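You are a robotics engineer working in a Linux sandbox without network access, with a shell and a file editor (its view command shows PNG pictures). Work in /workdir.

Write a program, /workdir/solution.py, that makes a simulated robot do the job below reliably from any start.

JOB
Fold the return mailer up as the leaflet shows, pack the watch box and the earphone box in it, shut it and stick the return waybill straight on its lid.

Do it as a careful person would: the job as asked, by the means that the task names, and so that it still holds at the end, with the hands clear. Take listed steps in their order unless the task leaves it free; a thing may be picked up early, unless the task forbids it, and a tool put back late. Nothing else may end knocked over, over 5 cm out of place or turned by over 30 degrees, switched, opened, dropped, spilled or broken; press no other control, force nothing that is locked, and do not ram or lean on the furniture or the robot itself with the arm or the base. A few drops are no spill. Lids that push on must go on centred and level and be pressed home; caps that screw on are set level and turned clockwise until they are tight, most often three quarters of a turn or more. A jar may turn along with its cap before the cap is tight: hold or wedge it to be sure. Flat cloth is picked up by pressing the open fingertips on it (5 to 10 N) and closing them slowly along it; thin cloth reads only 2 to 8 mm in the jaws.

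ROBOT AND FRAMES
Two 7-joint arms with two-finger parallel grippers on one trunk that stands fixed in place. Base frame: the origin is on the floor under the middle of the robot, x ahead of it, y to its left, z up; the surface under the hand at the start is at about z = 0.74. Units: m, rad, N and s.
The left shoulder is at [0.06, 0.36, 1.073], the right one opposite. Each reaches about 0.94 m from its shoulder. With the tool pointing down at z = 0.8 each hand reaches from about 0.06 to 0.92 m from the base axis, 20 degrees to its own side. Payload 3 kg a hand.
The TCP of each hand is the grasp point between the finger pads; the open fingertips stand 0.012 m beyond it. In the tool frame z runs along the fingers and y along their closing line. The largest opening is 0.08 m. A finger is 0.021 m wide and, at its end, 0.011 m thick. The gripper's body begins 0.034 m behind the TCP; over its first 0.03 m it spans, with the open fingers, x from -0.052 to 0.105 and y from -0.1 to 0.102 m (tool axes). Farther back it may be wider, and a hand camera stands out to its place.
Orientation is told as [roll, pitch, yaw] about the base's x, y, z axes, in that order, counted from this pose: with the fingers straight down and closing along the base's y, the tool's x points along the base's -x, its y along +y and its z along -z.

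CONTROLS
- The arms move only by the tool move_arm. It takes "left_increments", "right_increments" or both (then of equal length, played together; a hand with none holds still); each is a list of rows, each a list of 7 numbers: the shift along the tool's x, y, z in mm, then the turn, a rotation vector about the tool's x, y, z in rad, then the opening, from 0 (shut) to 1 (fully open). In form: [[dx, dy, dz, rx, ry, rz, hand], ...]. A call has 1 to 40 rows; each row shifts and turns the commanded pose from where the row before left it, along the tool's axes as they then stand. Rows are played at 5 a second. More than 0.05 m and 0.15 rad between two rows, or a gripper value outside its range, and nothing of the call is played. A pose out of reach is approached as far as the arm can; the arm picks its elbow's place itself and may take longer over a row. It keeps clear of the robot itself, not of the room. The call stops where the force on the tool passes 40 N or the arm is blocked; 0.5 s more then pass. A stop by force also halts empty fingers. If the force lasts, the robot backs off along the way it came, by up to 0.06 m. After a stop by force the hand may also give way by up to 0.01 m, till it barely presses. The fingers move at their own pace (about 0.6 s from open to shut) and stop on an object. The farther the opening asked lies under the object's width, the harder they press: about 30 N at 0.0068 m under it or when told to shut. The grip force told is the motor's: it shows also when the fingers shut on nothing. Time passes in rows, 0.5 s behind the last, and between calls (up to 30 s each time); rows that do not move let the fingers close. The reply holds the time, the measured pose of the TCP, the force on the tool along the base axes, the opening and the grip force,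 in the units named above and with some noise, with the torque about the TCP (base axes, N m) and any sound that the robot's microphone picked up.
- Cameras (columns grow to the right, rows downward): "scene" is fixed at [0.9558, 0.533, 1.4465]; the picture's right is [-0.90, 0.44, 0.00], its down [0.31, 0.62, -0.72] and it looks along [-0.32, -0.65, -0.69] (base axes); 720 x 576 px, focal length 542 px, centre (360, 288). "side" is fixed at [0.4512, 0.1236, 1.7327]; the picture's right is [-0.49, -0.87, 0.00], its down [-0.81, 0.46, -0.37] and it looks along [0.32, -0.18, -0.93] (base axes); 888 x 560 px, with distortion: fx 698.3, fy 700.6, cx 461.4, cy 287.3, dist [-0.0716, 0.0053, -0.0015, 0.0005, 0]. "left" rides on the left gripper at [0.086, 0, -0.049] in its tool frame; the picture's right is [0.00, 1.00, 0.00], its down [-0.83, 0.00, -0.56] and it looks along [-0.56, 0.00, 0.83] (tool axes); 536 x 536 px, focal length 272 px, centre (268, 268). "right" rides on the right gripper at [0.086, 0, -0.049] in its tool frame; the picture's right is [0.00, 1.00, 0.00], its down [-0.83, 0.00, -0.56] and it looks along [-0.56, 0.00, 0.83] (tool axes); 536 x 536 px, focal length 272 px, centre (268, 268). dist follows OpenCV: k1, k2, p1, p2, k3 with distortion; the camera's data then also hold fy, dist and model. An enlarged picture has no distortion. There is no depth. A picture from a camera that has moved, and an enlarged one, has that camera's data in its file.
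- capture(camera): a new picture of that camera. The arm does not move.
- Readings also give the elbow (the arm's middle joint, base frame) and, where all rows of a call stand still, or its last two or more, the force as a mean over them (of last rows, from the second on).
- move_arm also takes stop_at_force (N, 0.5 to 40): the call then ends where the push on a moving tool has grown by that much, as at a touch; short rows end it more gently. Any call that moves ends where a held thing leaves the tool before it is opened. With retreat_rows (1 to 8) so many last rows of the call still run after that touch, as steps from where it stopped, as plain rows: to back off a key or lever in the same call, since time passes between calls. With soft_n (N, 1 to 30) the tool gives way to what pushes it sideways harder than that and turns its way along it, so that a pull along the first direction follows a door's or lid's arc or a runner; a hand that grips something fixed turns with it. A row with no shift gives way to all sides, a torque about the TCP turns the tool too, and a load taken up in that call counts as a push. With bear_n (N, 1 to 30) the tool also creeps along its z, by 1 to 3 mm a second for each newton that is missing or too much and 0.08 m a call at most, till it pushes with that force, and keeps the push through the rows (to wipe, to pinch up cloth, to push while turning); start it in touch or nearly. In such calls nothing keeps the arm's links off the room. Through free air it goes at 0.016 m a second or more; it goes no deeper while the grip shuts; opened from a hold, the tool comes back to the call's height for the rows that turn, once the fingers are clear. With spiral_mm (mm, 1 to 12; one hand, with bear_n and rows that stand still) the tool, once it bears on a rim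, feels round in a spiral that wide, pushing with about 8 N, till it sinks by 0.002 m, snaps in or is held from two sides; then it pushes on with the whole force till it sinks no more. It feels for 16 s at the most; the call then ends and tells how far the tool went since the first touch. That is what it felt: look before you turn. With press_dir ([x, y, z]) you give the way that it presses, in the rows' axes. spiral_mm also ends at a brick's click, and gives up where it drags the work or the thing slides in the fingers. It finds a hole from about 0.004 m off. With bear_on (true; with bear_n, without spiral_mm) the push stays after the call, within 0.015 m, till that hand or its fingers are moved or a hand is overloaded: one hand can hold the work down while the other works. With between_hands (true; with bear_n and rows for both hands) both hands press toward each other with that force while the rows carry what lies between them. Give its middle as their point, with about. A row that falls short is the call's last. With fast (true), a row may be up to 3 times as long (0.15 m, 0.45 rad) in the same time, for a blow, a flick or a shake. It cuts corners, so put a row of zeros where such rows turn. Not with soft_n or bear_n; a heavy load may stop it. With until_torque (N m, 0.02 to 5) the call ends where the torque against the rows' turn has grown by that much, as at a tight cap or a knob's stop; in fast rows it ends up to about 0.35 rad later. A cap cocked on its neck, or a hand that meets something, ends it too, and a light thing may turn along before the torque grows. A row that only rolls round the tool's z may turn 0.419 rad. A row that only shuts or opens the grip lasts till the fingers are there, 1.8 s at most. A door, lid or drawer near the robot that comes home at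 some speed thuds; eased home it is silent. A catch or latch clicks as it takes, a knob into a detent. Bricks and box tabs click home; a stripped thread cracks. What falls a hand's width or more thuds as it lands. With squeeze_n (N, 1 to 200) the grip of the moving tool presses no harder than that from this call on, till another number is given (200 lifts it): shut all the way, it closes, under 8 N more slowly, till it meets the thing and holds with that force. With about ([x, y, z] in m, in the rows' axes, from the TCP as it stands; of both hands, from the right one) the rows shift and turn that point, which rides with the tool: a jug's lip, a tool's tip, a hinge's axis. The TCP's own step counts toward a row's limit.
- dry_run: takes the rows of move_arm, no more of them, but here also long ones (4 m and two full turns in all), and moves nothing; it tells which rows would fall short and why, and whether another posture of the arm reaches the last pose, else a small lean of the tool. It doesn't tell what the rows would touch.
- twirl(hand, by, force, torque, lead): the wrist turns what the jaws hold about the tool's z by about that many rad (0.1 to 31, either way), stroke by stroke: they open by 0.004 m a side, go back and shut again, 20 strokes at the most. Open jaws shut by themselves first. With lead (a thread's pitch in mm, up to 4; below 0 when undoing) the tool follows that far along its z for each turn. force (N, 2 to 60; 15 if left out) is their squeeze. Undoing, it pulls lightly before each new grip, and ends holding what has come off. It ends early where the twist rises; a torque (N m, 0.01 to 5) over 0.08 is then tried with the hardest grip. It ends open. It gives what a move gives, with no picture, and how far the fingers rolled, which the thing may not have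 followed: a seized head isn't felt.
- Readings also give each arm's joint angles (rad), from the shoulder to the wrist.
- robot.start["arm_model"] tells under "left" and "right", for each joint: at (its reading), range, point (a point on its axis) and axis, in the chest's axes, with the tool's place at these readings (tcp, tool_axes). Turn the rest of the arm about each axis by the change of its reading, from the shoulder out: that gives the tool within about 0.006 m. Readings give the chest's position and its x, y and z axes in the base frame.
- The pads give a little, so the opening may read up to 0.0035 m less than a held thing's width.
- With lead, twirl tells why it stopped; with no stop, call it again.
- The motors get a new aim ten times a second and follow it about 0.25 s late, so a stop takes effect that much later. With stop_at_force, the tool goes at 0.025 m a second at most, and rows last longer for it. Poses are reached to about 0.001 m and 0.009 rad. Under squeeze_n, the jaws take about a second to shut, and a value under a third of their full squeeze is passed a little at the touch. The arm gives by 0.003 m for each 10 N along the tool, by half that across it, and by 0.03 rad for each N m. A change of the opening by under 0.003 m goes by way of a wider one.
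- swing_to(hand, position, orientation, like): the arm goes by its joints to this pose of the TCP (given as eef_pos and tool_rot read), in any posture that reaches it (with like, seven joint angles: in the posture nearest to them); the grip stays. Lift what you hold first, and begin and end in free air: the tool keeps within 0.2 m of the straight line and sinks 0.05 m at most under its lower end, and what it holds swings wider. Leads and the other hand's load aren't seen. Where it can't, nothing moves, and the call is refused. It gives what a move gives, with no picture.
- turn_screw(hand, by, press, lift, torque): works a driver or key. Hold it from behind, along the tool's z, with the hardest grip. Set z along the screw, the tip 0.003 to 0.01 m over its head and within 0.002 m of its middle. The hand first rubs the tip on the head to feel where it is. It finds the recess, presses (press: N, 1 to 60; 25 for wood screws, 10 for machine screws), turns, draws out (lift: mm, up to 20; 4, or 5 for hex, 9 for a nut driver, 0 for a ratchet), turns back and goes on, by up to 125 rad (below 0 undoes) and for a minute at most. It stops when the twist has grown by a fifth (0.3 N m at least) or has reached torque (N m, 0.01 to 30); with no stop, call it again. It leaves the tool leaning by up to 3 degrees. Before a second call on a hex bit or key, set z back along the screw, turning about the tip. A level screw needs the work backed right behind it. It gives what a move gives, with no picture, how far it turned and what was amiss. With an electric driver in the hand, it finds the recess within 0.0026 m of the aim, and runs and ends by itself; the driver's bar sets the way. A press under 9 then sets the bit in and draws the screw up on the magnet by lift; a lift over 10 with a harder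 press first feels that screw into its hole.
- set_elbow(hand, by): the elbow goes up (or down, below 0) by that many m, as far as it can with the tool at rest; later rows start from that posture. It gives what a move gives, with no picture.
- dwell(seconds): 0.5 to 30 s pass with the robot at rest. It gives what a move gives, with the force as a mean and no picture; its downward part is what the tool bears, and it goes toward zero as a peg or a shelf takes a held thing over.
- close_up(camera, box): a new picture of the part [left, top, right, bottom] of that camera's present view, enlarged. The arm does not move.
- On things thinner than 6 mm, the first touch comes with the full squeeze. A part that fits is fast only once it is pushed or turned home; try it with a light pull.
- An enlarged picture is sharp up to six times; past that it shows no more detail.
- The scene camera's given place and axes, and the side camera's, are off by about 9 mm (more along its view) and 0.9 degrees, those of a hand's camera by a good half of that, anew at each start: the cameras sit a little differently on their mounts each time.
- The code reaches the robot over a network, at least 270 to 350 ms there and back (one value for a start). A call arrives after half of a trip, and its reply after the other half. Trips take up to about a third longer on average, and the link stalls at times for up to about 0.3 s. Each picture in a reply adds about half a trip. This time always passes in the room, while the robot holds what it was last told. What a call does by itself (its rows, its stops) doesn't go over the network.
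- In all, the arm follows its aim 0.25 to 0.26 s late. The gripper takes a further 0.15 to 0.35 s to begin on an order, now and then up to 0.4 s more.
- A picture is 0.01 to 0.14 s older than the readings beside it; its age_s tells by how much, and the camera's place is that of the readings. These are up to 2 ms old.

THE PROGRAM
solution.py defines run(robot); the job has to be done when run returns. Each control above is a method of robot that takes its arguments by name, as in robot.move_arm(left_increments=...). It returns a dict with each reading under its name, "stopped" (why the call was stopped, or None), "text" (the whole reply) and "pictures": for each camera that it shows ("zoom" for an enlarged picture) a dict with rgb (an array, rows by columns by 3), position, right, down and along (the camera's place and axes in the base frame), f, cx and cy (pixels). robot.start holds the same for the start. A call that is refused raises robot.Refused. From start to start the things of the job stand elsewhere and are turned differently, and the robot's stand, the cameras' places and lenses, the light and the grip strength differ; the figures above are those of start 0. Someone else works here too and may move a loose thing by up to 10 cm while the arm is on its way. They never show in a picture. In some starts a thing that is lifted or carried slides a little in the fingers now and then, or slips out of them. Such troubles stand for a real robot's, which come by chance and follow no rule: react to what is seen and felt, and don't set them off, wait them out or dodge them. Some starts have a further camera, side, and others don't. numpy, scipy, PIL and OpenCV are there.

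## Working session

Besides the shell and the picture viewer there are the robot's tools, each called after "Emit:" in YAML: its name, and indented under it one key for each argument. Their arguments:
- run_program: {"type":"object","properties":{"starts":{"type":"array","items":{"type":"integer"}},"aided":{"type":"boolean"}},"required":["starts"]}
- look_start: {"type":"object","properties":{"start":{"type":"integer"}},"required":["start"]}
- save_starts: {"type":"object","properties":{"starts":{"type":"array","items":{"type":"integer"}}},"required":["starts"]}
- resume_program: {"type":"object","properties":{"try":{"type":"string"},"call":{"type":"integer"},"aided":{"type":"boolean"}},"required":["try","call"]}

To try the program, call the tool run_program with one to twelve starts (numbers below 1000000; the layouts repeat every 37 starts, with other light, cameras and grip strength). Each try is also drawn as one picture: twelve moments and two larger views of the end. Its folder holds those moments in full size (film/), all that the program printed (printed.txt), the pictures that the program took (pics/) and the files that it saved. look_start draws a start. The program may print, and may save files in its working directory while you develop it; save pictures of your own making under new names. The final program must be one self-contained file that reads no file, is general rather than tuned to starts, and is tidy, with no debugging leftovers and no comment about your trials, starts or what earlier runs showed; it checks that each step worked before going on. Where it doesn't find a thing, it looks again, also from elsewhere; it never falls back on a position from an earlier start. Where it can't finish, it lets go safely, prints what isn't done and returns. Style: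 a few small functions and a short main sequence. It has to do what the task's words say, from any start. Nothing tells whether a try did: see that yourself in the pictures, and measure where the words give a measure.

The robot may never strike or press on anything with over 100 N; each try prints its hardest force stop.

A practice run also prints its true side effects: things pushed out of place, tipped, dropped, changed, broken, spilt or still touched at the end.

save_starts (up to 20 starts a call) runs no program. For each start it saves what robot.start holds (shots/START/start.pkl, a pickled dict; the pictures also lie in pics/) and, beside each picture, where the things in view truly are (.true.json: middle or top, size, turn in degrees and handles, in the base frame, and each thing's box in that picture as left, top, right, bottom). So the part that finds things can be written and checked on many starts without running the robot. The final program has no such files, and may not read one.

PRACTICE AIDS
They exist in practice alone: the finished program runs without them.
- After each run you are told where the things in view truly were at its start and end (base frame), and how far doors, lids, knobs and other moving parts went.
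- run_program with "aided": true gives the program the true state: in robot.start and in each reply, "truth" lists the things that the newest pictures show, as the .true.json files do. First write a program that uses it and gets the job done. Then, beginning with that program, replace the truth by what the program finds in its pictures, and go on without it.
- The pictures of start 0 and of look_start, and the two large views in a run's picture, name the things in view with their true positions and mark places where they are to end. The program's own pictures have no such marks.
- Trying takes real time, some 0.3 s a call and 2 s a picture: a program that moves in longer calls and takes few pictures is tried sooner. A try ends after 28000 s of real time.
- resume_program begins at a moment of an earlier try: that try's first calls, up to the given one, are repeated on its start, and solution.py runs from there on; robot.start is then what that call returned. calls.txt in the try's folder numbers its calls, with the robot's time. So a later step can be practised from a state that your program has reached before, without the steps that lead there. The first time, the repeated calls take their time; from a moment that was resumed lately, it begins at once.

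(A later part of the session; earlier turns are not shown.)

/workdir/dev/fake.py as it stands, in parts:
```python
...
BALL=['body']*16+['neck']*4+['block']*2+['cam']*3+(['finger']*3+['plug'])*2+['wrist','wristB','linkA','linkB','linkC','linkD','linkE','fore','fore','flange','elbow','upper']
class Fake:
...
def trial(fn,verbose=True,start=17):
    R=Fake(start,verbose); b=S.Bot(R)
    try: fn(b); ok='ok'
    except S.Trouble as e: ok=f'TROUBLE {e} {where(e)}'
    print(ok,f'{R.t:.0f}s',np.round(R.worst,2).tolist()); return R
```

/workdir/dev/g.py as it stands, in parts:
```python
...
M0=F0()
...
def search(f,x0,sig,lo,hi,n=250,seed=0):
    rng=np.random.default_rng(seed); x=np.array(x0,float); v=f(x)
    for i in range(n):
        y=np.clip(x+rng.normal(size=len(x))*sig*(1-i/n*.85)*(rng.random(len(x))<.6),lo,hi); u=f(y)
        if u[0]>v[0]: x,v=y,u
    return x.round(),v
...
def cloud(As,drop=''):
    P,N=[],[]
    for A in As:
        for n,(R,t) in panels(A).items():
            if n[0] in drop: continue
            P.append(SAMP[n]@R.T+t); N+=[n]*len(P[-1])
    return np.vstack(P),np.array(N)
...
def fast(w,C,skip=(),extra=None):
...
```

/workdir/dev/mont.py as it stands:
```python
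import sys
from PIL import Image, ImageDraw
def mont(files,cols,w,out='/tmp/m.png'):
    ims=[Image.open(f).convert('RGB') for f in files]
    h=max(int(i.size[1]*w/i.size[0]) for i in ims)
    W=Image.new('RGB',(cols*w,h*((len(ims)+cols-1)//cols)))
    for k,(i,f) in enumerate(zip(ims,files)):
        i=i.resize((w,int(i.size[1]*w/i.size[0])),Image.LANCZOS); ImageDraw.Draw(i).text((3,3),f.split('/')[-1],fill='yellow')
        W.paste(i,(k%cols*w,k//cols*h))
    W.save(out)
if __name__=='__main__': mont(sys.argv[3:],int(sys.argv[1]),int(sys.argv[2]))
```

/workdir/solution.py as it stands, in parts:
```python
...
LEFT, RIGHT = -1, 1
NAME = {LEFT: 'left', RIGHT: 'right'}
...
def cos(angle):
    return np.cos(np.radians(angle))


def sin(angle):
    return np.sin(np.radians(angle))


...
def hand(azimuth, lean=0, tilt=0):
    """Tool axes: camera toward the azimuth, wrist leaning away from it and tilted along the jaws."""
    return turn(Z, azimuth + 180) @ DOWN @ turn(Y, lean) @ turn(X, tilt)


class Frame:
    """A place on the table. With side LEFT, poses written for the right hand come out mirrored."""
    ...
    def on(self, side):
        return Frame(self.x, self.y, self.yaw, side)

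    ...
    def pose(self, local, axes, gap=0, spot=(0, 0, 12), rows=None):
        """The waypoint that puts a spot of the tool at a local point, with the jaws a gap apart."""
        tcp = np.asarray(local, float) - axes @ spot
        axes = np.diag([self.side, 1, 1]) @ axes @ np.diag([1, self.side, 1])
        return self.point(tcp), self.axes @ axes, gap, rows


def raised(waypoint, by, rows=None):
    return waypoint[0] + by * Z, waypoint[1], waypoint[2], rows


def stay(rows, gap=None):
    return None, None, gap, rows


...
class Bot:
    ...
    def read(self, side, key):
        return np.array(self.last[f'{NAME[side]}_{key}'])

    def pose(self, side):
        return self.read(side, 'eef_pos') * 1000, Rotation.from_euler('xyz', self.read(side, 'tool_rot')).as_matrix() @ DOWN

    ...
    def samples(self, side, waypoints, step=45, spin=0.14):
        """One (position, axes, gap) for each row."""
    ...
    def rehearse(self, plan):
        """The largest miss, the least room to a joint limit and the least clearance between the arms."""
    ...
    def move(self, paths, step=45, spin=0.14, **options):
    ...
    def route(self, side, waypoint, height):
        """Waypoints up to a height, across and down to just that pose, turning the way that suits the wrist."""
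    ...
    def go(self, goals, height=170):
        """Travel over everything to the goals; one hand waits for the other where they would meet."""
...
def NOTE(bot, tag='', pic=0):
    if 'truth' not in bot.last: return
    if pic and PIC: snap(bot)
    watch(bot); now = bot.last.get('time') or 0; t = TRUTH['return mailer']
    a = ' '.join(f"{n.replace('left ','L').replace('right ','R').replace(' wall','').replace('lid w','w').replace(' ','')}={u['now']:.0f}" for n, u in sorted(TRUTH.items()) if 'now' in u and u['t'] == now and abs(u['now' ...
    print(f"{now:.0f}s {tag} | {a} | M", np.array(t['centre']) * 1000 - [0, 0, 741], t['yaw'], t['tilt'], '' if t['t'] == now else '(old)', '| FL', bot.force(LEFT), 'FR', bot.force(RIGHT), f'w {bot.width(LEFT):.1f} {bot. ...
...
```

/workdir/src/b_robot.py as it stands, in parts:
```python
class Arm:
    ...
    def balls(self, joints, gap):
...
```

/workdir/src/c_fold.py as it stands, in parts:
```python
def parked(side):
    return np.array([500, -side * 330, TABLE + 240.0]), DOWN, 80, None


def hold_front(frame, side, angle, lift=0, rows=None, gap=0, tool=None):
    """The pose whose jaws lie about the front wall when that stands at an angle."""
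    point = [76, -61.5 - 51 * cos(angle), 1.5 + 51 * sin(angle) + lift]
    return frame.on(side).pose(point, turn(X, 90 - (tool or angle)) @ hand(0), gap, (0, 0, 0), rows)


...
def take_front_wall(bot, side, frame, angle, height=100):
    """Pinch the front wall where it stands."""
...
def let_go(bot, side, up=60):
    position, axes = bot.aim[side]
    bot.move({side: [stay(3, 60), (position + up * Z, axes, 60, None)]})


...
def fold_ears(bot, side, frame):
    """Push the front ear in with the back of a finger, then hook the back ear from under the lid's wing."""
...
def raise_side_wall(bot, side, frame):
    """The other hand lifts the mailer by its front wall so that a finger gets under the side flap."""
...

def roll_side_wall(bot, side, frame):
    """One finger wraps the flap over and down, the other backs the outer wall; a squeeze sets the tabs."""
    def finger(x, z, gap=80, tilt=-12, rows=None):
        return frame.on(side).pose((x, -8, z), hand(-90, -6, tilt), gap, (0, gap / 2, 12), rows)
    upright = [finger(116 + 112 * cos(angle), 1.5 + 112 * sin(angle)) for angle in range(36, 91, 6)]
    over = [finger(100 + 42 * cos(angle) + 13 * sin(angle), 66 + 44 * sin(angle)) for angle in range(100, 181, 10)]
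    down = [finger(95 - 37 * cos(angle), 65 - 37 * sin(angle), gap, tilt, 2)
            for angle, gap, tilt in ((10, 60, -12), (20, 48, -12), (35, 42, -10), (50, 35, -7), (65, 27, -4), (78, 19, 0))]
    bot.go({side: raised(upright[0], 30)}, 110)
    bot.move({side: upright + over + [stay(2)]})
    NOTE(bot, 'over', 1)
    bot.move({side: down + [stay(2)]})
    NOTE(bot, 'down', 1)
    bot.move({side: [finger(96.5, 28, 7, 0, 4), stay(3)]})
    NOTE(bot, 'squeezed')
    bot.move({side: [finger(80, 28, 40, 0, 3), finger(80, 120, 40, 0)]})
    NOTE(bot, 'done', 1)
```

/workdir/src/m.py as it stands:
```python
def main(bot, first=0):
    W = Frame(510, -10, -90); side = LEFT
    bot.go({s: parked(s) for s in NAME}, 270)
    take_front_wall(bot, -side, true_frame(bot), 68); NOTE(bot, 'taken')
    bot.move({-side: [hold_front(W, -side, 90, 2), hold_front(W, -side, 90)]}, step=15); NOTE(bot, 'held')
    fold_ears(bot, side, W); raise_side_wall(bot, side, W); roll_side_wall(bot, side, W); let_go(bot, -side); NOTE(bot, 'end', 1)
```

```bash
cd /workdir/runs/034_start17; ls pics film | tr '\n' ' '; python3 ../../dev/mont.py 2 700 $(ls pics/*zoom.png | tail -2) $(ls film/* | tail -2); python3 - <<'E'
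import pickle
L=pickle.load(open('moves.pkl','rb')); print(L[-1][-1][:400]); print(len(L[-1][2][-1]))
E
```

```text
film: 00_95s.png 01_103s.png 02_112s.png 03_133s.png 04_144s.png 05_152s.png 06_163s.png 07_175s.png 08_175s.png 09_198s.png 10_211s.png 11_215s.png  pics: 080_scene.json 080_scene.png 081_zoom.json 081_zoom.png 082_side.json 082_side.png 083_zoom.json 083_zoom.png 085_zoom.json 085_zoom.png 086_zoom.json 086_zoom.png 090_zoom.json 090_zoom.png 091_zoom.json 091_zoom.png 096_zoom.json 096_zoom.png 097_zoom.json 097_zoom.png 102_zoom.json 102_zoom.png 103_zoom.json 103_zoom.png time: 214.9
left_eef_pos: [0.5031, 0.0833, 0.8006]
left_tool_rot: [-0.057, -0.101, -0.004]
left_contact_force: [0.8, 1.1, 0.1]
left_torque: [-0.03, 0.14, 0.09]
left_grip_width: 0.0514
left_gripper_force: 33.3
left_joint angles: [0.131, 0.452, 0.353, 2.353, -0.541, 0.281, 0.953]
left_elbow: [0.2636, 0.3019, 1.3234]
right_eef_pos: [0.4479, -0.0891, 0.7917]
right_tool_rot: [0.002, 0.0, 1.557]
right_c
14
```

View /tmp/m.png

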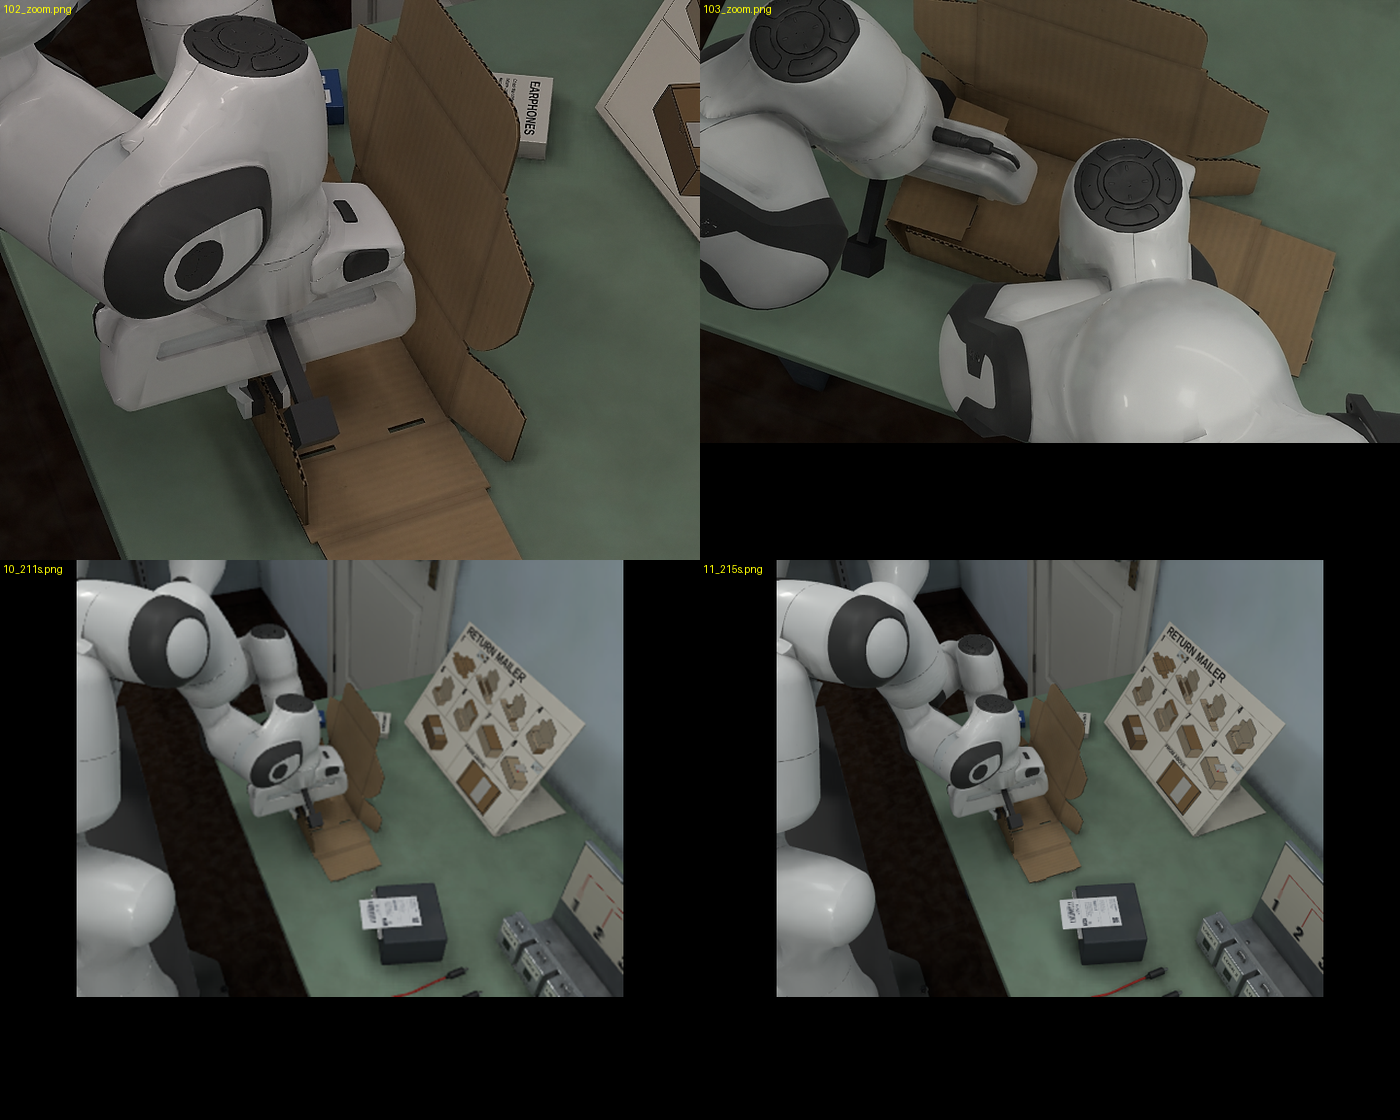

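```bash
cd /workdir; tail -14 runs/034_start17/calls.txt | tr '\n' ';'; python3 - <<'E'
s=open('/workdir/src/c_fold.py').read()
a=s.index("def roll_side_wall")
s=s[:a]+'''def nudge_back_wall(bot, side, frame, angle=89):
    """Jolts let the back wall sink open: set it upright again."""
    def behind(angle, reach=222, rows=None):
        point = (50, 61.5 + reach * cos(angle) + 1.5, 1.5 + reach * sin(angle))
        return frame.on(side).pose(point, hand(-90, 12), 0, (10, 0, 12), rows)
    bot.go({side: behind(58, 300)}, 285)
    bot.move({side: [behind(58), behind(72, rows=4), behind(angle, rows=12), stay(3), behind(angle - 8, rows=6), behind(angle - 10, 290)]})


def roll_side_wall(bot, side, frame):
    """One finger wraps the flap over and down, the other backs the outer wall; a squeeze sets the tabs."""
    def finger(x, z, gap, tilt, rows=None):
        return frame.on(side).pose((x, -8, z), hand(-90, -6, tilt), gap, (0, gap / 2, 12), rows)
    upright = [finger(116 + 108 * cos(angle), 1.5 + 108 * sin(angle), 45, -15) for angle in range(36, 91, 6)]
    over = [finger(x, z, 45, tilt, 2) for x, z, tilt in ((104, 108, -17), (92, 104, -20), (80, 98, -23), (72, 88, -25), (67, 76, -25))]
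    down = [finger(x, z, gap, tilt, 3) for x, z, gap, tilt in (
        (66, 64, 45, -22), (67, 52, 42, -16), (73, 40, 35, -10), (82, 32, 26, -5), (89, 30, 18, 0))]
    bot.go({side: raised(upright[0], 30)}, 110)
    bot.move({side: upright + over[:2] + [stay(2)]})
    NOTE(bot, 'half over')
    bot.move({side: over[2:] + [stay(2)]})
    NOTE(bot, 'over')
    for way in down:
        bot.move({side: [way, stay(2)]})
        NOTE(bot, 'down')
    bot.move({side: [finger(96.5, 29, 7, 0, 4), stay(3)]})
    NOTE(bot, 'squeezed', 1)
    bot.move({side: [finger(94.5, 28, 11, 0, 2), stay(3), finger(94.5, 22, 11, 0, 4), stay(2)]})
    NOTE(bot, 'pressed')
    bot.move({side: [finger(94.5, 17, 11, 0, 4), stay(2)]})
    NOTE(bot, 'pressed')
    bot.move({side: [finger(80, 28, 40, 0, 3), finger(80, 120, 40, 0)]})
    NOTE(bot, 'done', 1)
'''
open('/workdir/src/c_fold.py','w').write(s)
open('/workdir/src/m.py','w').write('''def main(bot, first=0):
    W = Frame(510, -10, -90); side = LEFT; bot.aim[-side] = hold_front(W, -side, 90)[:2]
    nudge_back_wall(bot, side, W); NOTE(bot, 'nudged', 1)
    roll_side_wall(bot, side, W); let_go(bot, -side); NOTE(bot, 'end', 1)
''')
E
./mk;  cat > /tmp/t.py <<'E'
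import sys; sys.path.insert(0,'/workdir/dev')
from fake import *
from solution import *
def f(bot):
    W = Frame(510, -10, -90); side = LEFT
    bot.go({s: parked(s) for s in NAME}, 270)
    take_front_wall(bot, -side, W, 68); bot.move({-side: [hold_front(W, -side, 90)]})
    fold_ears(bot, side, W); raise_side_wall(bot, side, W); nudge_back_wall(bot,side,W); roll_side_wall(bot, side, W)
R=trial(f,1)
E
python3 /tmp/t.py
```

```text
64 186.1 s move_arm;65 186.5 s close_up;66 187.0 s close_up;67 189.0 s move_arm;68 192.6 s move_arm;69 197.5 s move_arm;70 197.8 s close_up;71 198.3 s close_up;72 201.2 s move_arm;73 205.8 s move_arm;74 210.9 s move_arm;75 211.2 s close_up;76 211.8 s close_up;77 214.9 s move_arm;38s raise_side_wall:385 room (0.43, 'r4') clear 280 ['cam', 'block'] fast 0.48 [-0.9, 0.6, 0.8, 2.4, 0.8, 0.6, 0.7] [1.3, 0.1, -0.7, 2.6, -1.5, 0.3, 0.5]
51s raise_side_wall:392 room (0.5, 'r4') clear 135 ['body', 'block'] fast 0.36 [-0.9, 0.6, 0.9, 2.5, 1.0, 0.5, 0.7] [0.3, 0.4, 0.3, 2.5, -0.3, 0.3, -0.7]
TROUBLE the arms cannot make this move nudge_back_wall:401 51s [0.25, 39.26]
```

```bash
cd /workdir; cat > /tmp/t.py <<'E'
import sys; sys.path.insert(0,'/workdir/dev')
from fake import *
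from solution import *
def f(bot):
    W = Frame(510, -10, -90); side = LEFT
    bot.go({s: parked(s) for s in NAME}, 270)
    take_front_wall(bot, -side, W, 68); bot.move({-side: [hold_front(W, -side, 90)]})
    fold_ears(bot, side, W); raise_side_wall(bot, side, W)
    for x,az,lean,tilt in ((50,-90,12,0),(70,-90,0,-20),(75,-90,-10,-25),(80,-120,10,-20),(80,180,30,0)):
      for angle,reach in ((58,300),(58,222),(89,222)):
        point = (x, 61.5 + reach * cos(angle) + 1.5, 1.5 + reach * sin(angle))
        w=W.on(side).pose(point, hand(az, lean,tilt), 0, (10, 0, 12))
        print(x,az,lean,tilt,angle,reach,np.round(bot.rehearse({side:bot.samples(side,bot.route(side,w,285))}),2))
R=trial(f,0)
E
python3 /tmp/t.py
```

```text
50 -90 12 0 58 300 [ 13.7   0.2 159. ]
50 -90 12 0 58 222 [  0.1   0.5 109.9]
50 -90 12 0 89 222 [ 0.1  0.5 74. ]
70 -90 0 -20 58 300 [  0.2   0.5 176.9]
70 -90 0 -20 58 222 [  0.2   0.5 153.8]
70 -90 0 -20 89 222 [ 0.1  0.5 98.9]
75 -90 -10 -25 58 300 [  0.2   0.5 170.8]
75 -90 -10 -25 58 222 [  0.1   0.5 151.7]
75 -90 -10 -25 89 222 [ 0.1  0.5 94.3]
80 -120 10 -20 58 300 [  0.1   0.5 185.2]
80 -120 10 -20 58 222 [  0.2   0.5 147.8]
80 -120 10 -20 89 222 [ 0.1  0.5 85.6]
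80 180 30 0 58 300 [  0.3   0.5 213.2]
80 180 30 0 58 222 [  0.2   0.5 177.4]
80 180 30 0 89 222 [  0.1   0.5 110.4]
ok 51s [0.25, 39.26]
```

```bash
cd /workdir; sed -i 's/point = (50, 61.5 + reach \* cos(angle) + 1.5/point = (62, 61.5 + reach * cos(angle) + 1.5/; s/pose(point, hand(-90, 12), 0, (10, 0, 12), rows)/pose(point, hand(-90, 0, -15), 0, (10, 0, 12), rows)/' src/c_fold.py; ./mk
```

```text
(no output)
```

Emit:
resume_program:
  try: "034_start17"
  call: 72
  aided: true

```text
start 17: the program ran to its end; ended at 249 s after 25 calls; force stops 0; side effects: none; picture: runs/035_start17/film.png
truly, at the start (base frame, m): return mailer middle [0.496, -0.049, 0.741], turned -85.0 degrees; watch box middle [0.57, 0.255, 0.749], turned -16.0 degrees; return mailer inside top [0.5, -0.049, 0.743], turned -85.0 degrees; earphone box middle [0.752, 0.164, 0.749], turned -120.0 degrees; return waybill middle [0.515, -0.358, 0.815], turned -88.0 degrees; return mailer left back ear middle [0.576, 0.086, 0.741], turned to 0.0 degrees (shut 90.0, open 0.0); return mailer left lid wing middle [0.67, 0.083, 0.741], turned to 0.0 degrees (shut 90.0, open 0.0); return mailer left inner wall middle [0.477, 0.154, 0.741], turned to 0.0 degrees (shut 90.0, open 0.0); return mailer left wall top middle [0.48, 0.12, 0.741], turned to 0.0 degrees (shut 90.0, open 0.0); return mailer left outer wall middle [0.484, 0.086, 0.741], turned to 0.0 degrees (shut 90.0, open 0.0); label feeder middle [0.547, -0.357, 0.777], turned -88.0 degrees; return mailer right inner wall middle [0.514, -0.252, 0.741], turned to 0.0 degrees (shut 90.0, open 0.0); return mailer right wall top middle [0.511, -0.218, 0.741], turned to 0.0 degrees (shut 90.0, open 0.0);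 return mailer lid middle [0.68, -0.032, 0.741], turned to -0.0 degrees (shut 90.0, open 0.0); return mailer right outer wall middle [0.508, -0.183, 0.741], turned to 0.0 degrees (shut 90.0, open 0.0); return mailer back wall middle [0.589, -0.04, 0.741], turned to -0.0 degrees (shut 90.0, open 0.0)
truly, at the end (base frame, m): return mailer middle [0.51, -0.011, 0.741], turned -90.0 degrees; watch box middle [0.57, 0.255, 0.749], turned -16.0 degrees; return mailer inside top [0.514, -0.011, 0.743], turned -90.0 degrees; earphone box middle [0.752, 0.164, 0.749], turned -120.0 degrees; return waybill middle [0.506, -0.395, 0.815], turned -108.0 degrees; return mailer left lid wing middle [0.579, 0.105, 0.865], turned to -1.3 degrees (shut 90.0, open 0.0); return mailer right front ear middle [0.439, -0.138, 0.77], turned to 0.0 degrees (shut 90.0, open 0.0); return mailer left front ear middle [0.465, 0.092, 0.779], turned to 84.2 degrees (shut 90.0, open 0.0); return mailer front wall middle [0.439, -0.01, 0.771], turned to 71.1 degrees (shut 90.0, open 0.0); return mailer left inner wall middle [0.511, 0.178, 0.794], turned to 9.9 degrees (shut 90.0, open 0.0); return mailer left wall top middle [0.511, 0.152, 0.772], turned to 4.8 degrees (shut 90.0, open 0.0); return mailer left outer wall middle [0.51, 0.121, 0.756], turned to 26.8 degrees (shut 90.0, open 0.0); return mailer lid middle [0.578, -0.011, 0.864], turned to 0.4 degrees (shut 90.0, open 0.0); return mailer left back ear middle [0.583, 0.115, 0.771], turned to -19.3 degrees (shut 90.0, open 0.0); return mailer right lid wing middle [0.578, -0.126, 0.865], turned to 0.7 degrees (shut 90.0, open 0.0); return mailer right outer wall middle [0.51, -0.146, 0.742], turned to 0.3 degrees (shut 90.0, open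 0.0)
truly, parts that move: return mailer left back ear turns from 90 (shut) to 0 (open) degrees: 0 at the start, -39.7 to 0 on the way, -19.3 at the end; return mailer left lid wing turns from 90 (shut) to 0 (open) degrees: 0 at the start, -1.5 to 0.1 on the way, -1.3 at the end; return mailer left inner wall turns from 90 (shut) to 0 (open) degrees: 0 at the start, 0 to 9.9 on the way, 9.9 at the end; return mailer left wall top turns from 90 (shut) to 0 (open) degrees: 0 at the start, -0.2 to 10.8 on the way, 4.8 at the end; return mailer left outer wall turns from 90 (shut) to 0 (open) degrees: 0 at the start, 0 to 86.2 on the way, 26.8 at the end; return mailer right inner wall turns from 90 (shut) to 0 (open) degrees: 0 at the start, 0 to 0.1 on the way, 0.1 at the end; return mailer right wall top turns from 90 (shut) to 0 (open) degrees: 0 at the start, 0 to 0.2 on the way, 0.1 at the end; return mailer lid turns from 90 (shut) to 0 (open) degrees: -0 at the start, -0.6 to 1.5 on the way, 0.4 at the end
212s nudged | back=89 front=90 Lfrontear=86 Rbackear=-25 | M [510. -10.   1.] -90.0 0  | FL [ 0.1 -0.8 -0.4] FR [ 0.3 -0.6  2.8] w 0.1 2.7 
221s half over | front=90 Lbackear=-20 Lfrontear=84 Linner=10 Louter=27 Lwalltop=5 | M [510. -10.   1.] -90.0 0  | FL [-0.1 -0.1  0.1] FR [0.1 0.2 2.1] w 45.5 2.7 
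223s over | back=87 front=90 Lbackear=-19 Lfrontear=84 Linner=10 Louter=27 Lwalltop=5 | M [510. -10.   1.] -90.0 0  | FL [ 0.1 -0.1 -0.3] FR [-0.2  0.3  2.4] w 45.5 2.7 
225s down | back=87 front=90 Lbackear=-19 Lfrontear=84 Linner=10 Louter=25 Lwalltop=5 | M [510. -11.   1.] -90.0 0  | FL [ 0.1  0.  -0.3] FR [-0.5 -0.3  2.5] w 45.5 2.7 
227s down | back=87 front=90 Lbackear=-19 Lfrontear=84 Linner=10 Louter=26 Lwalltop=5 | M [510. -11.   1.] -90.0 0  | FL [-0.  -0.3 -0.1] FR [0.  0.1 2.4] w 42.2 2.7 
229s down | back=87 front=90 Lbackear=-19 Lfrontear=84 Linner=10 Louter=26 Lwalltop=5 | M [510. -10.   1.] -90.0 0  | FL [ 0.3  0.3 -0.1] FR [-0.   0.4  2.3] w 35.0 2.7 
231s down | back=87 front=90 Lbackear=-19 Lfrontear=84 Linner=10 Louter=26 Lwalltop=5 | M [510. -11.   1.] -90.0 0  | FL [-0.   0.2 -0.1] FR [-0.1  0.2  2. ] w 25.6 2.7 
233s down | back=87 front=90 Lbackear=-19 Lfrontear=84 Linner=10 Louter=27 Lwalltop=5 | M [510. -10.   1.] -90.0 0  | FL [-0.3 -0.   0.2] FR [-0.   0.2  2.4] w 18.3 2.7 
236s squeezed | back=87 front=90 Lbackear=-19 Lfrontear=88 Linner=10 Louter=27 Lwalltop=5 | M [510. -11.   1.] -90.0 0  | FL [ 0.1 -0.1  0.1] FR [-0.   0.   2.6] w 7.4 2.7 
240s pressed | back=87 front=90 Lbackear=-19 Lfrontear=85 Linner=10 Louter=27 Lwalltop=5 | M [510. -11.   1.] -90.0 0  | FL [-0.4  0.3 -0.1] FR [-0.4  0.7  2.1] w 11.2 2.7 
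242s pressed | back=87 front=90 Lbackear=-19 Lfrontear=87 Linner=10 Louter=25 Lwalltop=5 | M [510. -11.   0.] -90.0 0  | FL [0.6 0.1 1.2] FR [-0.3  0.1  2.3] w 11.2 2.7 
244s done | front=90 Lbackear=-19 Lfrontear=84 Linner=10 Louter=27 Lwalltop=5 | M [510. -10.   1.] -90.0 0  | FL [ 0.4  0.  -0.4] FR [0.2 0.6 1.1] w 39.9 2.7 
248s end | front=71 Lbackear=-19 Lfrontear=84 Linner=10 Louter=27 Lwalltop=5 | M [510. -11.   0.] -90.0 0  | FL [ 0.4 -0.7  0. ] FR [ 0.1 -0.4 -0.7] w 39.9 59.8
```

```bash
cd /workdir; python3 - <<'E'
s=open('/workdir/src/c_fold.py').read()
s=s.replace("upright = [finger(116 + 108 * cos(angle), 1.5 + 108 * sin(angle), 45, -15) for angle in range(36, 91, 6)]",
"upright = [finger(x, z, 10, -22) for x, z in ((252, 44), (232, 44))]\n    upright += [finger(116 + 108 * cos(angle), 1.5 + 108 * sin(angle), np.interp(angle, (48, 72), (10, 45)), -20) for angle in range(30, 91, 6)]")
open('/workdir/src/c_fold.py','w').write(s)
s=open('/workdir/src/m.py').read()
s=s.replace("    nudge_back_wall(bot, side, W); NOTE(bot, 'nudged', 1)\n","")
open('/workdir/src/m.py','w').write(s)
E
./mk
```

```text
(no output)
```

Emit:
resume_program:
  try: "034_start17"
  call: 72
  aided: true

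```text
start 17: the program ran to its end; ended at 220 s after 8 calls; force stops 0; side effects: return box front is still touched; return box left side is still touched; return box left inner is still touched; picture: runs/036_start17/film.png
truly, at the start (base frame, m): return mailer middle [0.496, -0.049, 0.741], turned -85.0 degrees; watch box middle [0.57, 0.255, 0.749], turned -16.0 degrees; return mailer inside top [0.5, -0.049, 0.743], turned -85.0 degrees; earphone box middle [0.752, 0.164, 0.749], turned -120.0 degrees; return waybill middle [0.515, -0.358, 0.815], turned -88.0 degrees; return mailer left back ear middle [0.576, 0.086, 0.741], turned to 0.0 degrees (shut 90.0, open 0.0); return mailer left lid wing middle [0.67, 0.083, 0.741], turned to 0.0 degrees (shut 90.0, open 0.0); return mailer left inner wall middle [0.477, 0.154, 0.741], turned to 0.0 degrees (shut 90.0, open 0.0); return mailer left wall top middle [0.48, 0.12, 0.741], turned to 0.0 degrees (shut 90.0, open 0.0); return mailer left outer wall middle [0.484, 0.086, 0.741], turned to 0.0 degrees (shut 90.0, open 0.0); label feeder middle [0.547, -0.357, 0.777], turned -88.0 degrees; return mailer right inner wall middle [0.514, -0.252, 0.741], turned to 0.0 degrees (shut 90.0, open 0.0); return mailer right wall top middle [0.511, -0.218, 0.741], turned to 0.0 degrees (shut 90.0, open 0.0); return mailer lid middle [0.68, -0.032, 0.741], turned to -0.0 degrees (shut 90.0, open 0.0); return mailer right outer wall middle [0.508, -0.183, 0.741], turned to 0.0 degrees (shut 90.0, open 0.0); return mailer back wall middle [0.589, -0.04, 0.741], turned to -0.0 degrees (shut 90.0, open 0.0)
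truly, at the end (base frame, m): return mailer middle [0.509, -0.009, 0.743], turned -90.0 degrees; watch box middle [0.57, 0.255, 0.749], turned -16.0 degrees; return mailer inside top [0.513, -0.009, 0.745], turned -90.0 degrees; earphone box middle [0.752, 0.164, 0.749], turned -120.0 degrees; return waybill middle [0.506, -0.395, 0.815], turned -108.0 degrees; return mailer left inner wall middle [0.509, 0.075, 0.777], turned to 58.2 degrees (shut 90.0, open 0.0); return mailer left outer wall middle [0.509, 0.094, 0.776], turned to 89.7 degrees (shut 90.0, open 0.0); return mailer left wall top middle [0.508, 0.09, 0.806], turned to 98.7 degrees (shut 90.0, open 0.0); return mailer left front ear middle [0.475, 0.09, 0.773], turned to 89.6 degrees (shut 90.0, open 0.0); return mailer right front ear middle [0.448, -0.137, 0.772], turned to 0.0 degrees (shut 90.0, open 0.0); return mailer front wall middle [0.448, -0.01, 0.774], turned to 90.6 degrees (shut 90.0, open 0.0); return mailer right outer wall middle [0.51, -0.144, 0.742], turned to 0.4 degrees (shut 90.0, open 0.0); return mailer left back ear middle [0.594, 0.113, 0.77], turned to -35.5 degrees (shut 90.0, open 0.0); return mailer right wall top middle [0.51, -0.179, 0.742], turned to 0.1 degrees (shut 90.0, open 0.0); return mailer back wall middle [0.579, -0.009, 0.775], turned to 73.9 degrees (shut 90.0, open 0.0); return mailer left lid wing middle [0.604, 0.105, 0.864], turned to -1.4 degrees (shut 90.0, open 0.0)
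truly, parts that move: return mailer left back ear turns from 90 (shut) to 0 (open) degrees: 0 at the start, -38.1 to 0 on the way, -35.5 at the end; return mailer left lid wing turns from 90 (shut) to 0 (open) degrees: 0 at the start, -1.4 to 0 on the way, -1.4 at the end; return mailer left inner wall turns from 90 (shut) to 0 (open) degrees: 0 at the start, 0 to 58.2 on the way, 58.2 at the end; return mailer left wall top turns from 90 (shut) to 0 (open) degrees: 0 at the start, 0 to 99.4 on the way, 98.7 at the end; return mailer left outer wall turns from 90 (shut) to 0 (open) degrees: 0 at the start, 0 to 90 on the way, 89.7 at the end; return mailer right inner wall turns from 90 (shut) to 0 (open) degrees: 0 at the start, 0 to 0.1 on the way, 0.1 at the end; return mailer right wall top turns from 90 (shut) to 0 (open) degrees: 0 at the start, 0 to 0.1 on the way, 0.1 at the end; return mailer lid turns from 90 (shut) to 0 (open) degrees: -0 at the start, -0 to -0 on the way, -0 at the end
209s half over | front=90 Lbackear=-38 Lfrontear=90 Linner=13 Louter=88 Lwalltop=20 | M [510. -11.   1.] -90.0 1  | FL [0.1 1.  1.8] FR [-0.5 -1.8  0.3] w 44.7 2.7 
211s over | back=75 front=91 Lbackear=-38 Lfrontear=90 Linner=12 Louter=90 Lwalltop=65 | M [510. -11.   2.] -90.0 1  | FL [ 0.3 -0.7  2.5] FR [0.3 0.6 0.1] w 45.1 2.7 
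213s down | back=76 front=90 Lbackear=-38 Lfrontear=90 Linner=11 Louter=89 Lwalltop=87 | M [510. -10.   2.] -90.0 1  | FL [0.4 0.1 1.8] FR [-0.1 -0.1  0.8] w 45.1 2.7 
215s down | back=76 front=90 Lbackear=-38 Lfrontear=90 Linner=14 Louter=90 Lwalltop=99 | M [510. -10.   2.] -90.0 1  | FL [-0.3 -2.2  2. ] FR [ 0.4  1.8 -0.1] w 42.4 2.7 
217s down | back=75 front=91 Lbackear=-37 Lfrontear=90 Linner=37 Louter=90 Lwalltop=99 | M [510. -10.   2.] -90.0 1  | FL [-0.2 -1.6  2.5] FR [0.6 1.4 0.7] w 35.5 2.7 
219s down | back=75 front=91 Lbackear=-36 Lfrontear=90 Linner=58 Louter=90 Lwalltop=99 | M [510. -10.   2.] -90.0 1  | FL [ 0.1 -1.4  2. ] FR [0.3 1.1 0.7] w 25.9 2.7 
TROUBLE stopped in row 1 (left hand): the arm was blocked (arm near the other arm); the commanded pose is now the measured one ['main:476', 'roll_side_wall:420', 'wrapped:460', 'move:195']
220s  | back=74 front=91 Lbackear=-35 Lfrontear=90 Linner=55 Louter=90 Lwalltop=98 | M [509. -10.   2.] -90.0 1  | FL [-0.1 -2.3 -0.5] FR [-0.2  0.6  0.6] w 29.1 2.7 
time: 219.9
left_eef_pos: [0.5002, 0.0847, 0.7844]
left_tool_rot: [-0.093, -0.105, 0.003]
left_contact_force: [-0.1, -2.3, -0.5]
left_torque: [-0.04,  ... nts allow a turn about the tool's z of: [5.061, 0.0]
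chest position: [-0.0001, -0.0001, 1.073]
chest axes: [[1.0, 0.0, 0.0001], [0.0, 1.0, 0.0], [-0.0001, 0.0, 1.0]]
stops so far: 1
stopped in row 1 (left hand): the arm was blocked (arm near the other arm); the commanded pose is now the measured one
```

```bash
cd /workdir; cat > /tmp/c.py <<'E'
import sys; sys.path.insert(0,'/workdir/dev')
from fake import *
R=Fake(17); L=pickle.load(open(sys.argv[1]+'/moves.pkl','rb'))
for a0,q0,plan,q1,text in L[-int(sys.argv[2]):]:
    a,b=[R.arm[h].balls(q1[h],20) for h in S.NAME]; D=np.linalg.norm(a[:,None,:3]-b[None,:,:3],axis=2)-a[:,None,3]-b[None,:,3]
    i,j=divmod(int(D.argmin()),len(b)); print(round(D.min()),BALL[i],BALL[j],q1[-1].round(2).tolist(),q1[1].round(2).tolist())
E
python3 /tmp/c.py runs/036_start17 4; python3 dev/mont.py 2 700 $(ls runs/036_start17/film/* | tail -1) runs/036_start17/film.png;  python3 -c "
from PIL import Image; i=Image.open('runs/036_start17/film.png'); print(i.size); w,h=i.size; i.crop((0,int(h*.58),w,h)).save('/tmp/m.png')"
```

```text
40 body block [-0.01, 0.49, 0.49, 2.44, -0.08, 0.06, 0.48] [0.9, 0.38, -0.24, 2.45, 0.28, 0.33, -1.16]
36 body block [0.23, 0.46, 0.28, 2.41, -0.13, 0.11, 0.59] [0.9, 0.38, -0.24, 2.46, 0.27, 0.33, -1.16]
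33 body block [0.39, 0.46, 0.13, 2.39, -0.19, 0.16, 0.68] [0.89, 0.38, -0.24, 2.46, 0.28, 0.33, -1.16]
33 body block [0.39, 0.46, 0.13, 2.39, -0.18, 0.16, 0.68] [0.89, 0.38, -0.23, 2.46, 0.28, 0.33, -1.16]
(1280, 1000)
```

View /tmp/m.png

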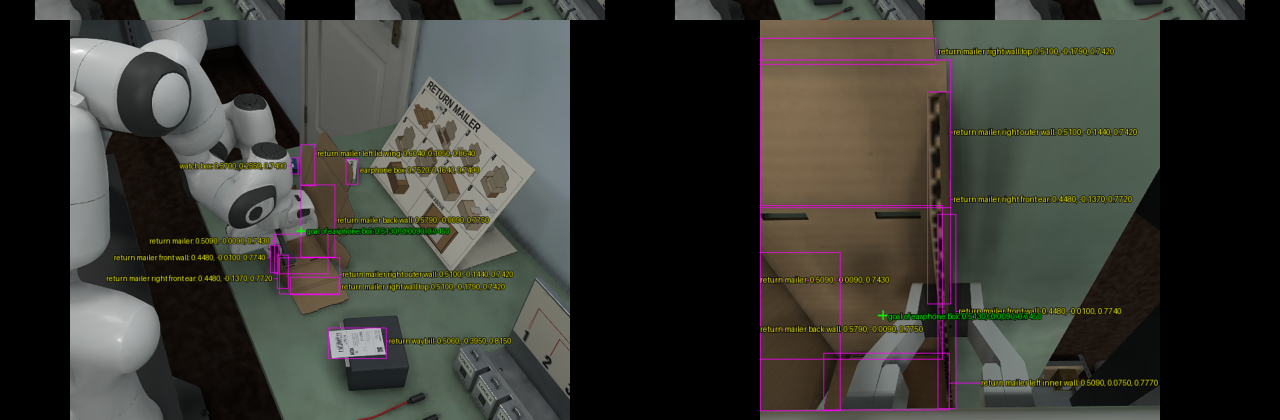

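```bash
cd /workdir; cat > /tmp/c.py <<'E'
import sys; sys.path.insert(0,'/workdir/dev')
from fake import *
R=Fake(17); L=pickle.load(open(sys.argv[1]+'/moves.pkl','rb'))
for a0,q0,plan,q1,text in L[-int(sys.argv[2]):]:
    a,b=[R.arm[h].balls(q1[h],20) for h in S.NAME]; D=np.linalg.norm(a[:,None,:3]-b[None,:,:3],axis=2)-a[:,None,3]-b[None,:,3]
    best={}
    for i in range(len(a)):
        for j in range(len(b)): k=(BALL[i],BALL[j]); best[k]=min(best.get(k,999),round(D[i,j]))
    print(sorted(best.items(),key=lambda k:k[1])[:10])
print(L[-1][-1][400:])
E
python3 /tmp/c.py runs/036_start17 1; grep -l "near the other" runs/*/printed.txt
```

```text
[(('body', 'block'), 33), (('body', 'body'), 48), (('body', 'neck'), 48), (('plug', 'neck'), 48), (('plug', 'block'), 53), (('body', 'plug'), 56), (('plug', 'plug'), 59), (('linkA', 'linkA'), 63), (('linkB', 'linkA'), 63), (('linkB', 'linkB'), 63)]
ht_contact_force: [-0.2, 0.6, 0.6]
right_torque: [-0.09, -0.07, 0.0]
right_grip_width: 0.0027
right_gripper_force: 26.0
right_joint angles: [0.892, 0.379, -0.232, 2.456, 0.279, 0.326, -1.164]
right_elbow: [0.1973, -0.2232, 1.3375]
left joints allow a turn about the tool's z of: [5.061, 0.0]
chest position: [-0.0001, -0.0001, 1.073]
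chest axes: [[1.0, 0.0, 0.0001], [0.0, 1.0, 0.0], [-0.0001, 0.0, 1.0]]
stops so far: 1
stopped in row 1 (left hand): the arm was blocked (arm near the other arm); the commanded pose is now the measured one
runs/036_start17/printed.txt
```

```bash
cd /workdir; cat > /tmp/c.py <<'E'
exec(open('/workdir/dev/g.py').read())
def fin(a,p,r=42):
    point = (100 + r * cos(a) + 11 * sin(a), 61.5 - r * sin(a) + 11 * cos(a), p[3])
    return M0.pose(point, hand(*p[:3]), 80, (0, 45, 12))
angs=(40,60,90,120,140,152)
Cs=[cloud([dict(back=b,lid=2,front=90,Rbear=max(a,55),Rfear=85) for b in (80,92)],'L') for a in angs]
f=lambda p: min((*fast(fin(a,p),C,[('f+','Rbear'),('f+','Rfear')]),a) for a,C in zip(angs,Cs))
print(f([-72,-24,0,40]),search(f,[-72,-24,0,40],[6,4,4,3],[-110,-40,-15,25],[-50,0,10,42],150))
def back(angle,p,out=0):
    r=p[3]
    point = (100 + out + r * cos(angle) + 3 * sin(angle), 61.5 - r * sin(angle) + 3 * cos(angle)+out*.7, p[4])
    return M0.pose(point, hand(*p[:3]), 80, (0, 40, 8))
for a,es in ((-58,(-30,-5)),(-30,(-27,-5))):
    C=cloud([dict(back=b,lid=2,front=90,bear=e,Rfear=85) for b,e in zip((84,93,93,84),es*2)],'L')
    f=lambda p: min(fast(back(a,p),C,[('f+','Rbear')]*(a>-40)),fast(back(a,p,25),C,[('f+','Rbear')]*(a>-40)))
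    print(a,search(f,[220,45,-15,44,44],[10,5,6,3,4],[170,30,-25,42,28],[260,62,20,48,46],300))
E
python3 /tmp/c.py
```

```text
(-12.8, 'block/Rwing', 152) (array([-80., -38.,   3.,  42.]), (5.2, 'block/Rwing', 152))
-58 (array([260.,  30., -22.,  43.,  46.]), (4.9, 'cam/Rwing'))
-30 (array([260.,  30., -12.,  48.,  46.]), (18.4, 'f-0/table'))
```

```bash
cd /workdir; cat > /tmp/c.py <<'E'
exec(open('/workdir/dev/g.py').read())
def hook(x,y,z,az,lean,tilt,gap=80): return M0.pose((x,y,z), hand(az,lean,tilt), gap, (0, gap/2, 8))
for x,y,es,touch in ((142,106,(-30,-5),0),(143,88,(-30,-10),1),(145,66,(-5,5),1),(140,42,(28,),1)):
    C=cloud([dict(back=b,lid=2,front=90,bear=e,Rfear=85) for b in (84,93) for e in es],'L')
    for az in (190,210,230,250):
        f=lambda p: fast(hook(x,y,p[2],az,*p[:2]),C,[('f+','Rbear')]*touch)
        print(x,y,az,search(f,[45,-15,42],[6,6,4],[25,-25,28],[62,20,44],80))
E
python3 /tmp/c.py
```

```text
142 106 190 (array([ 25., -25.,  42.]), (-4.0, 'cam/Rwing'))
142 106 210 (array([ 25., -19.,  41.]), (3.2, 'cam/Rwing'))
142 106 230 (array([ 25., -18.,  41.]), (4.1, 'cam/Rwing'))
142 106 250 (array([ 47., -16.,  39.]), (7.2, 'f+0/Rbear'))
143 88 190 (array([ 33., -19.,  44.]), (6.8, 'cam/Rwing'))
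143 88 210 (array([ 31., -16.,  44.]), (11.2, 'cam/Rwing'))
143 88 230 (array([ 36., -16.,  44.]), (10.8, 'f-0/table'))
143 88 250 (array([ 54., -16.,  44.]), (15.8, 'cam/Rwing'))
145 66 190 (array([ 42., -11.,  44.]), (18.3, 'f-0/table'))
145 66 210 (array([ 43., -11.,  44.]), (18.4, 'cam/Rwing'))
145 66 230 (array([ 45., -10.,  44.]), (19.4, 'cam/Rwing'))
145 66 250 (array([54., -9., 43.]), (20.4, 'cam/Rwing'))
140 42 190 (array([54., -1., 44.]), (26.1, 'cam/Rwing'))
140 42 210 (array([58., -0., 44.]), (21.7, 'body/Rwing'))
140 42 230 (array([59., -8., 44.]), (16.1, 'body/Rwing'))
140 42 250 (array([ 61., -13.,  43.]), (11.0, 'body/Rwing'))
```

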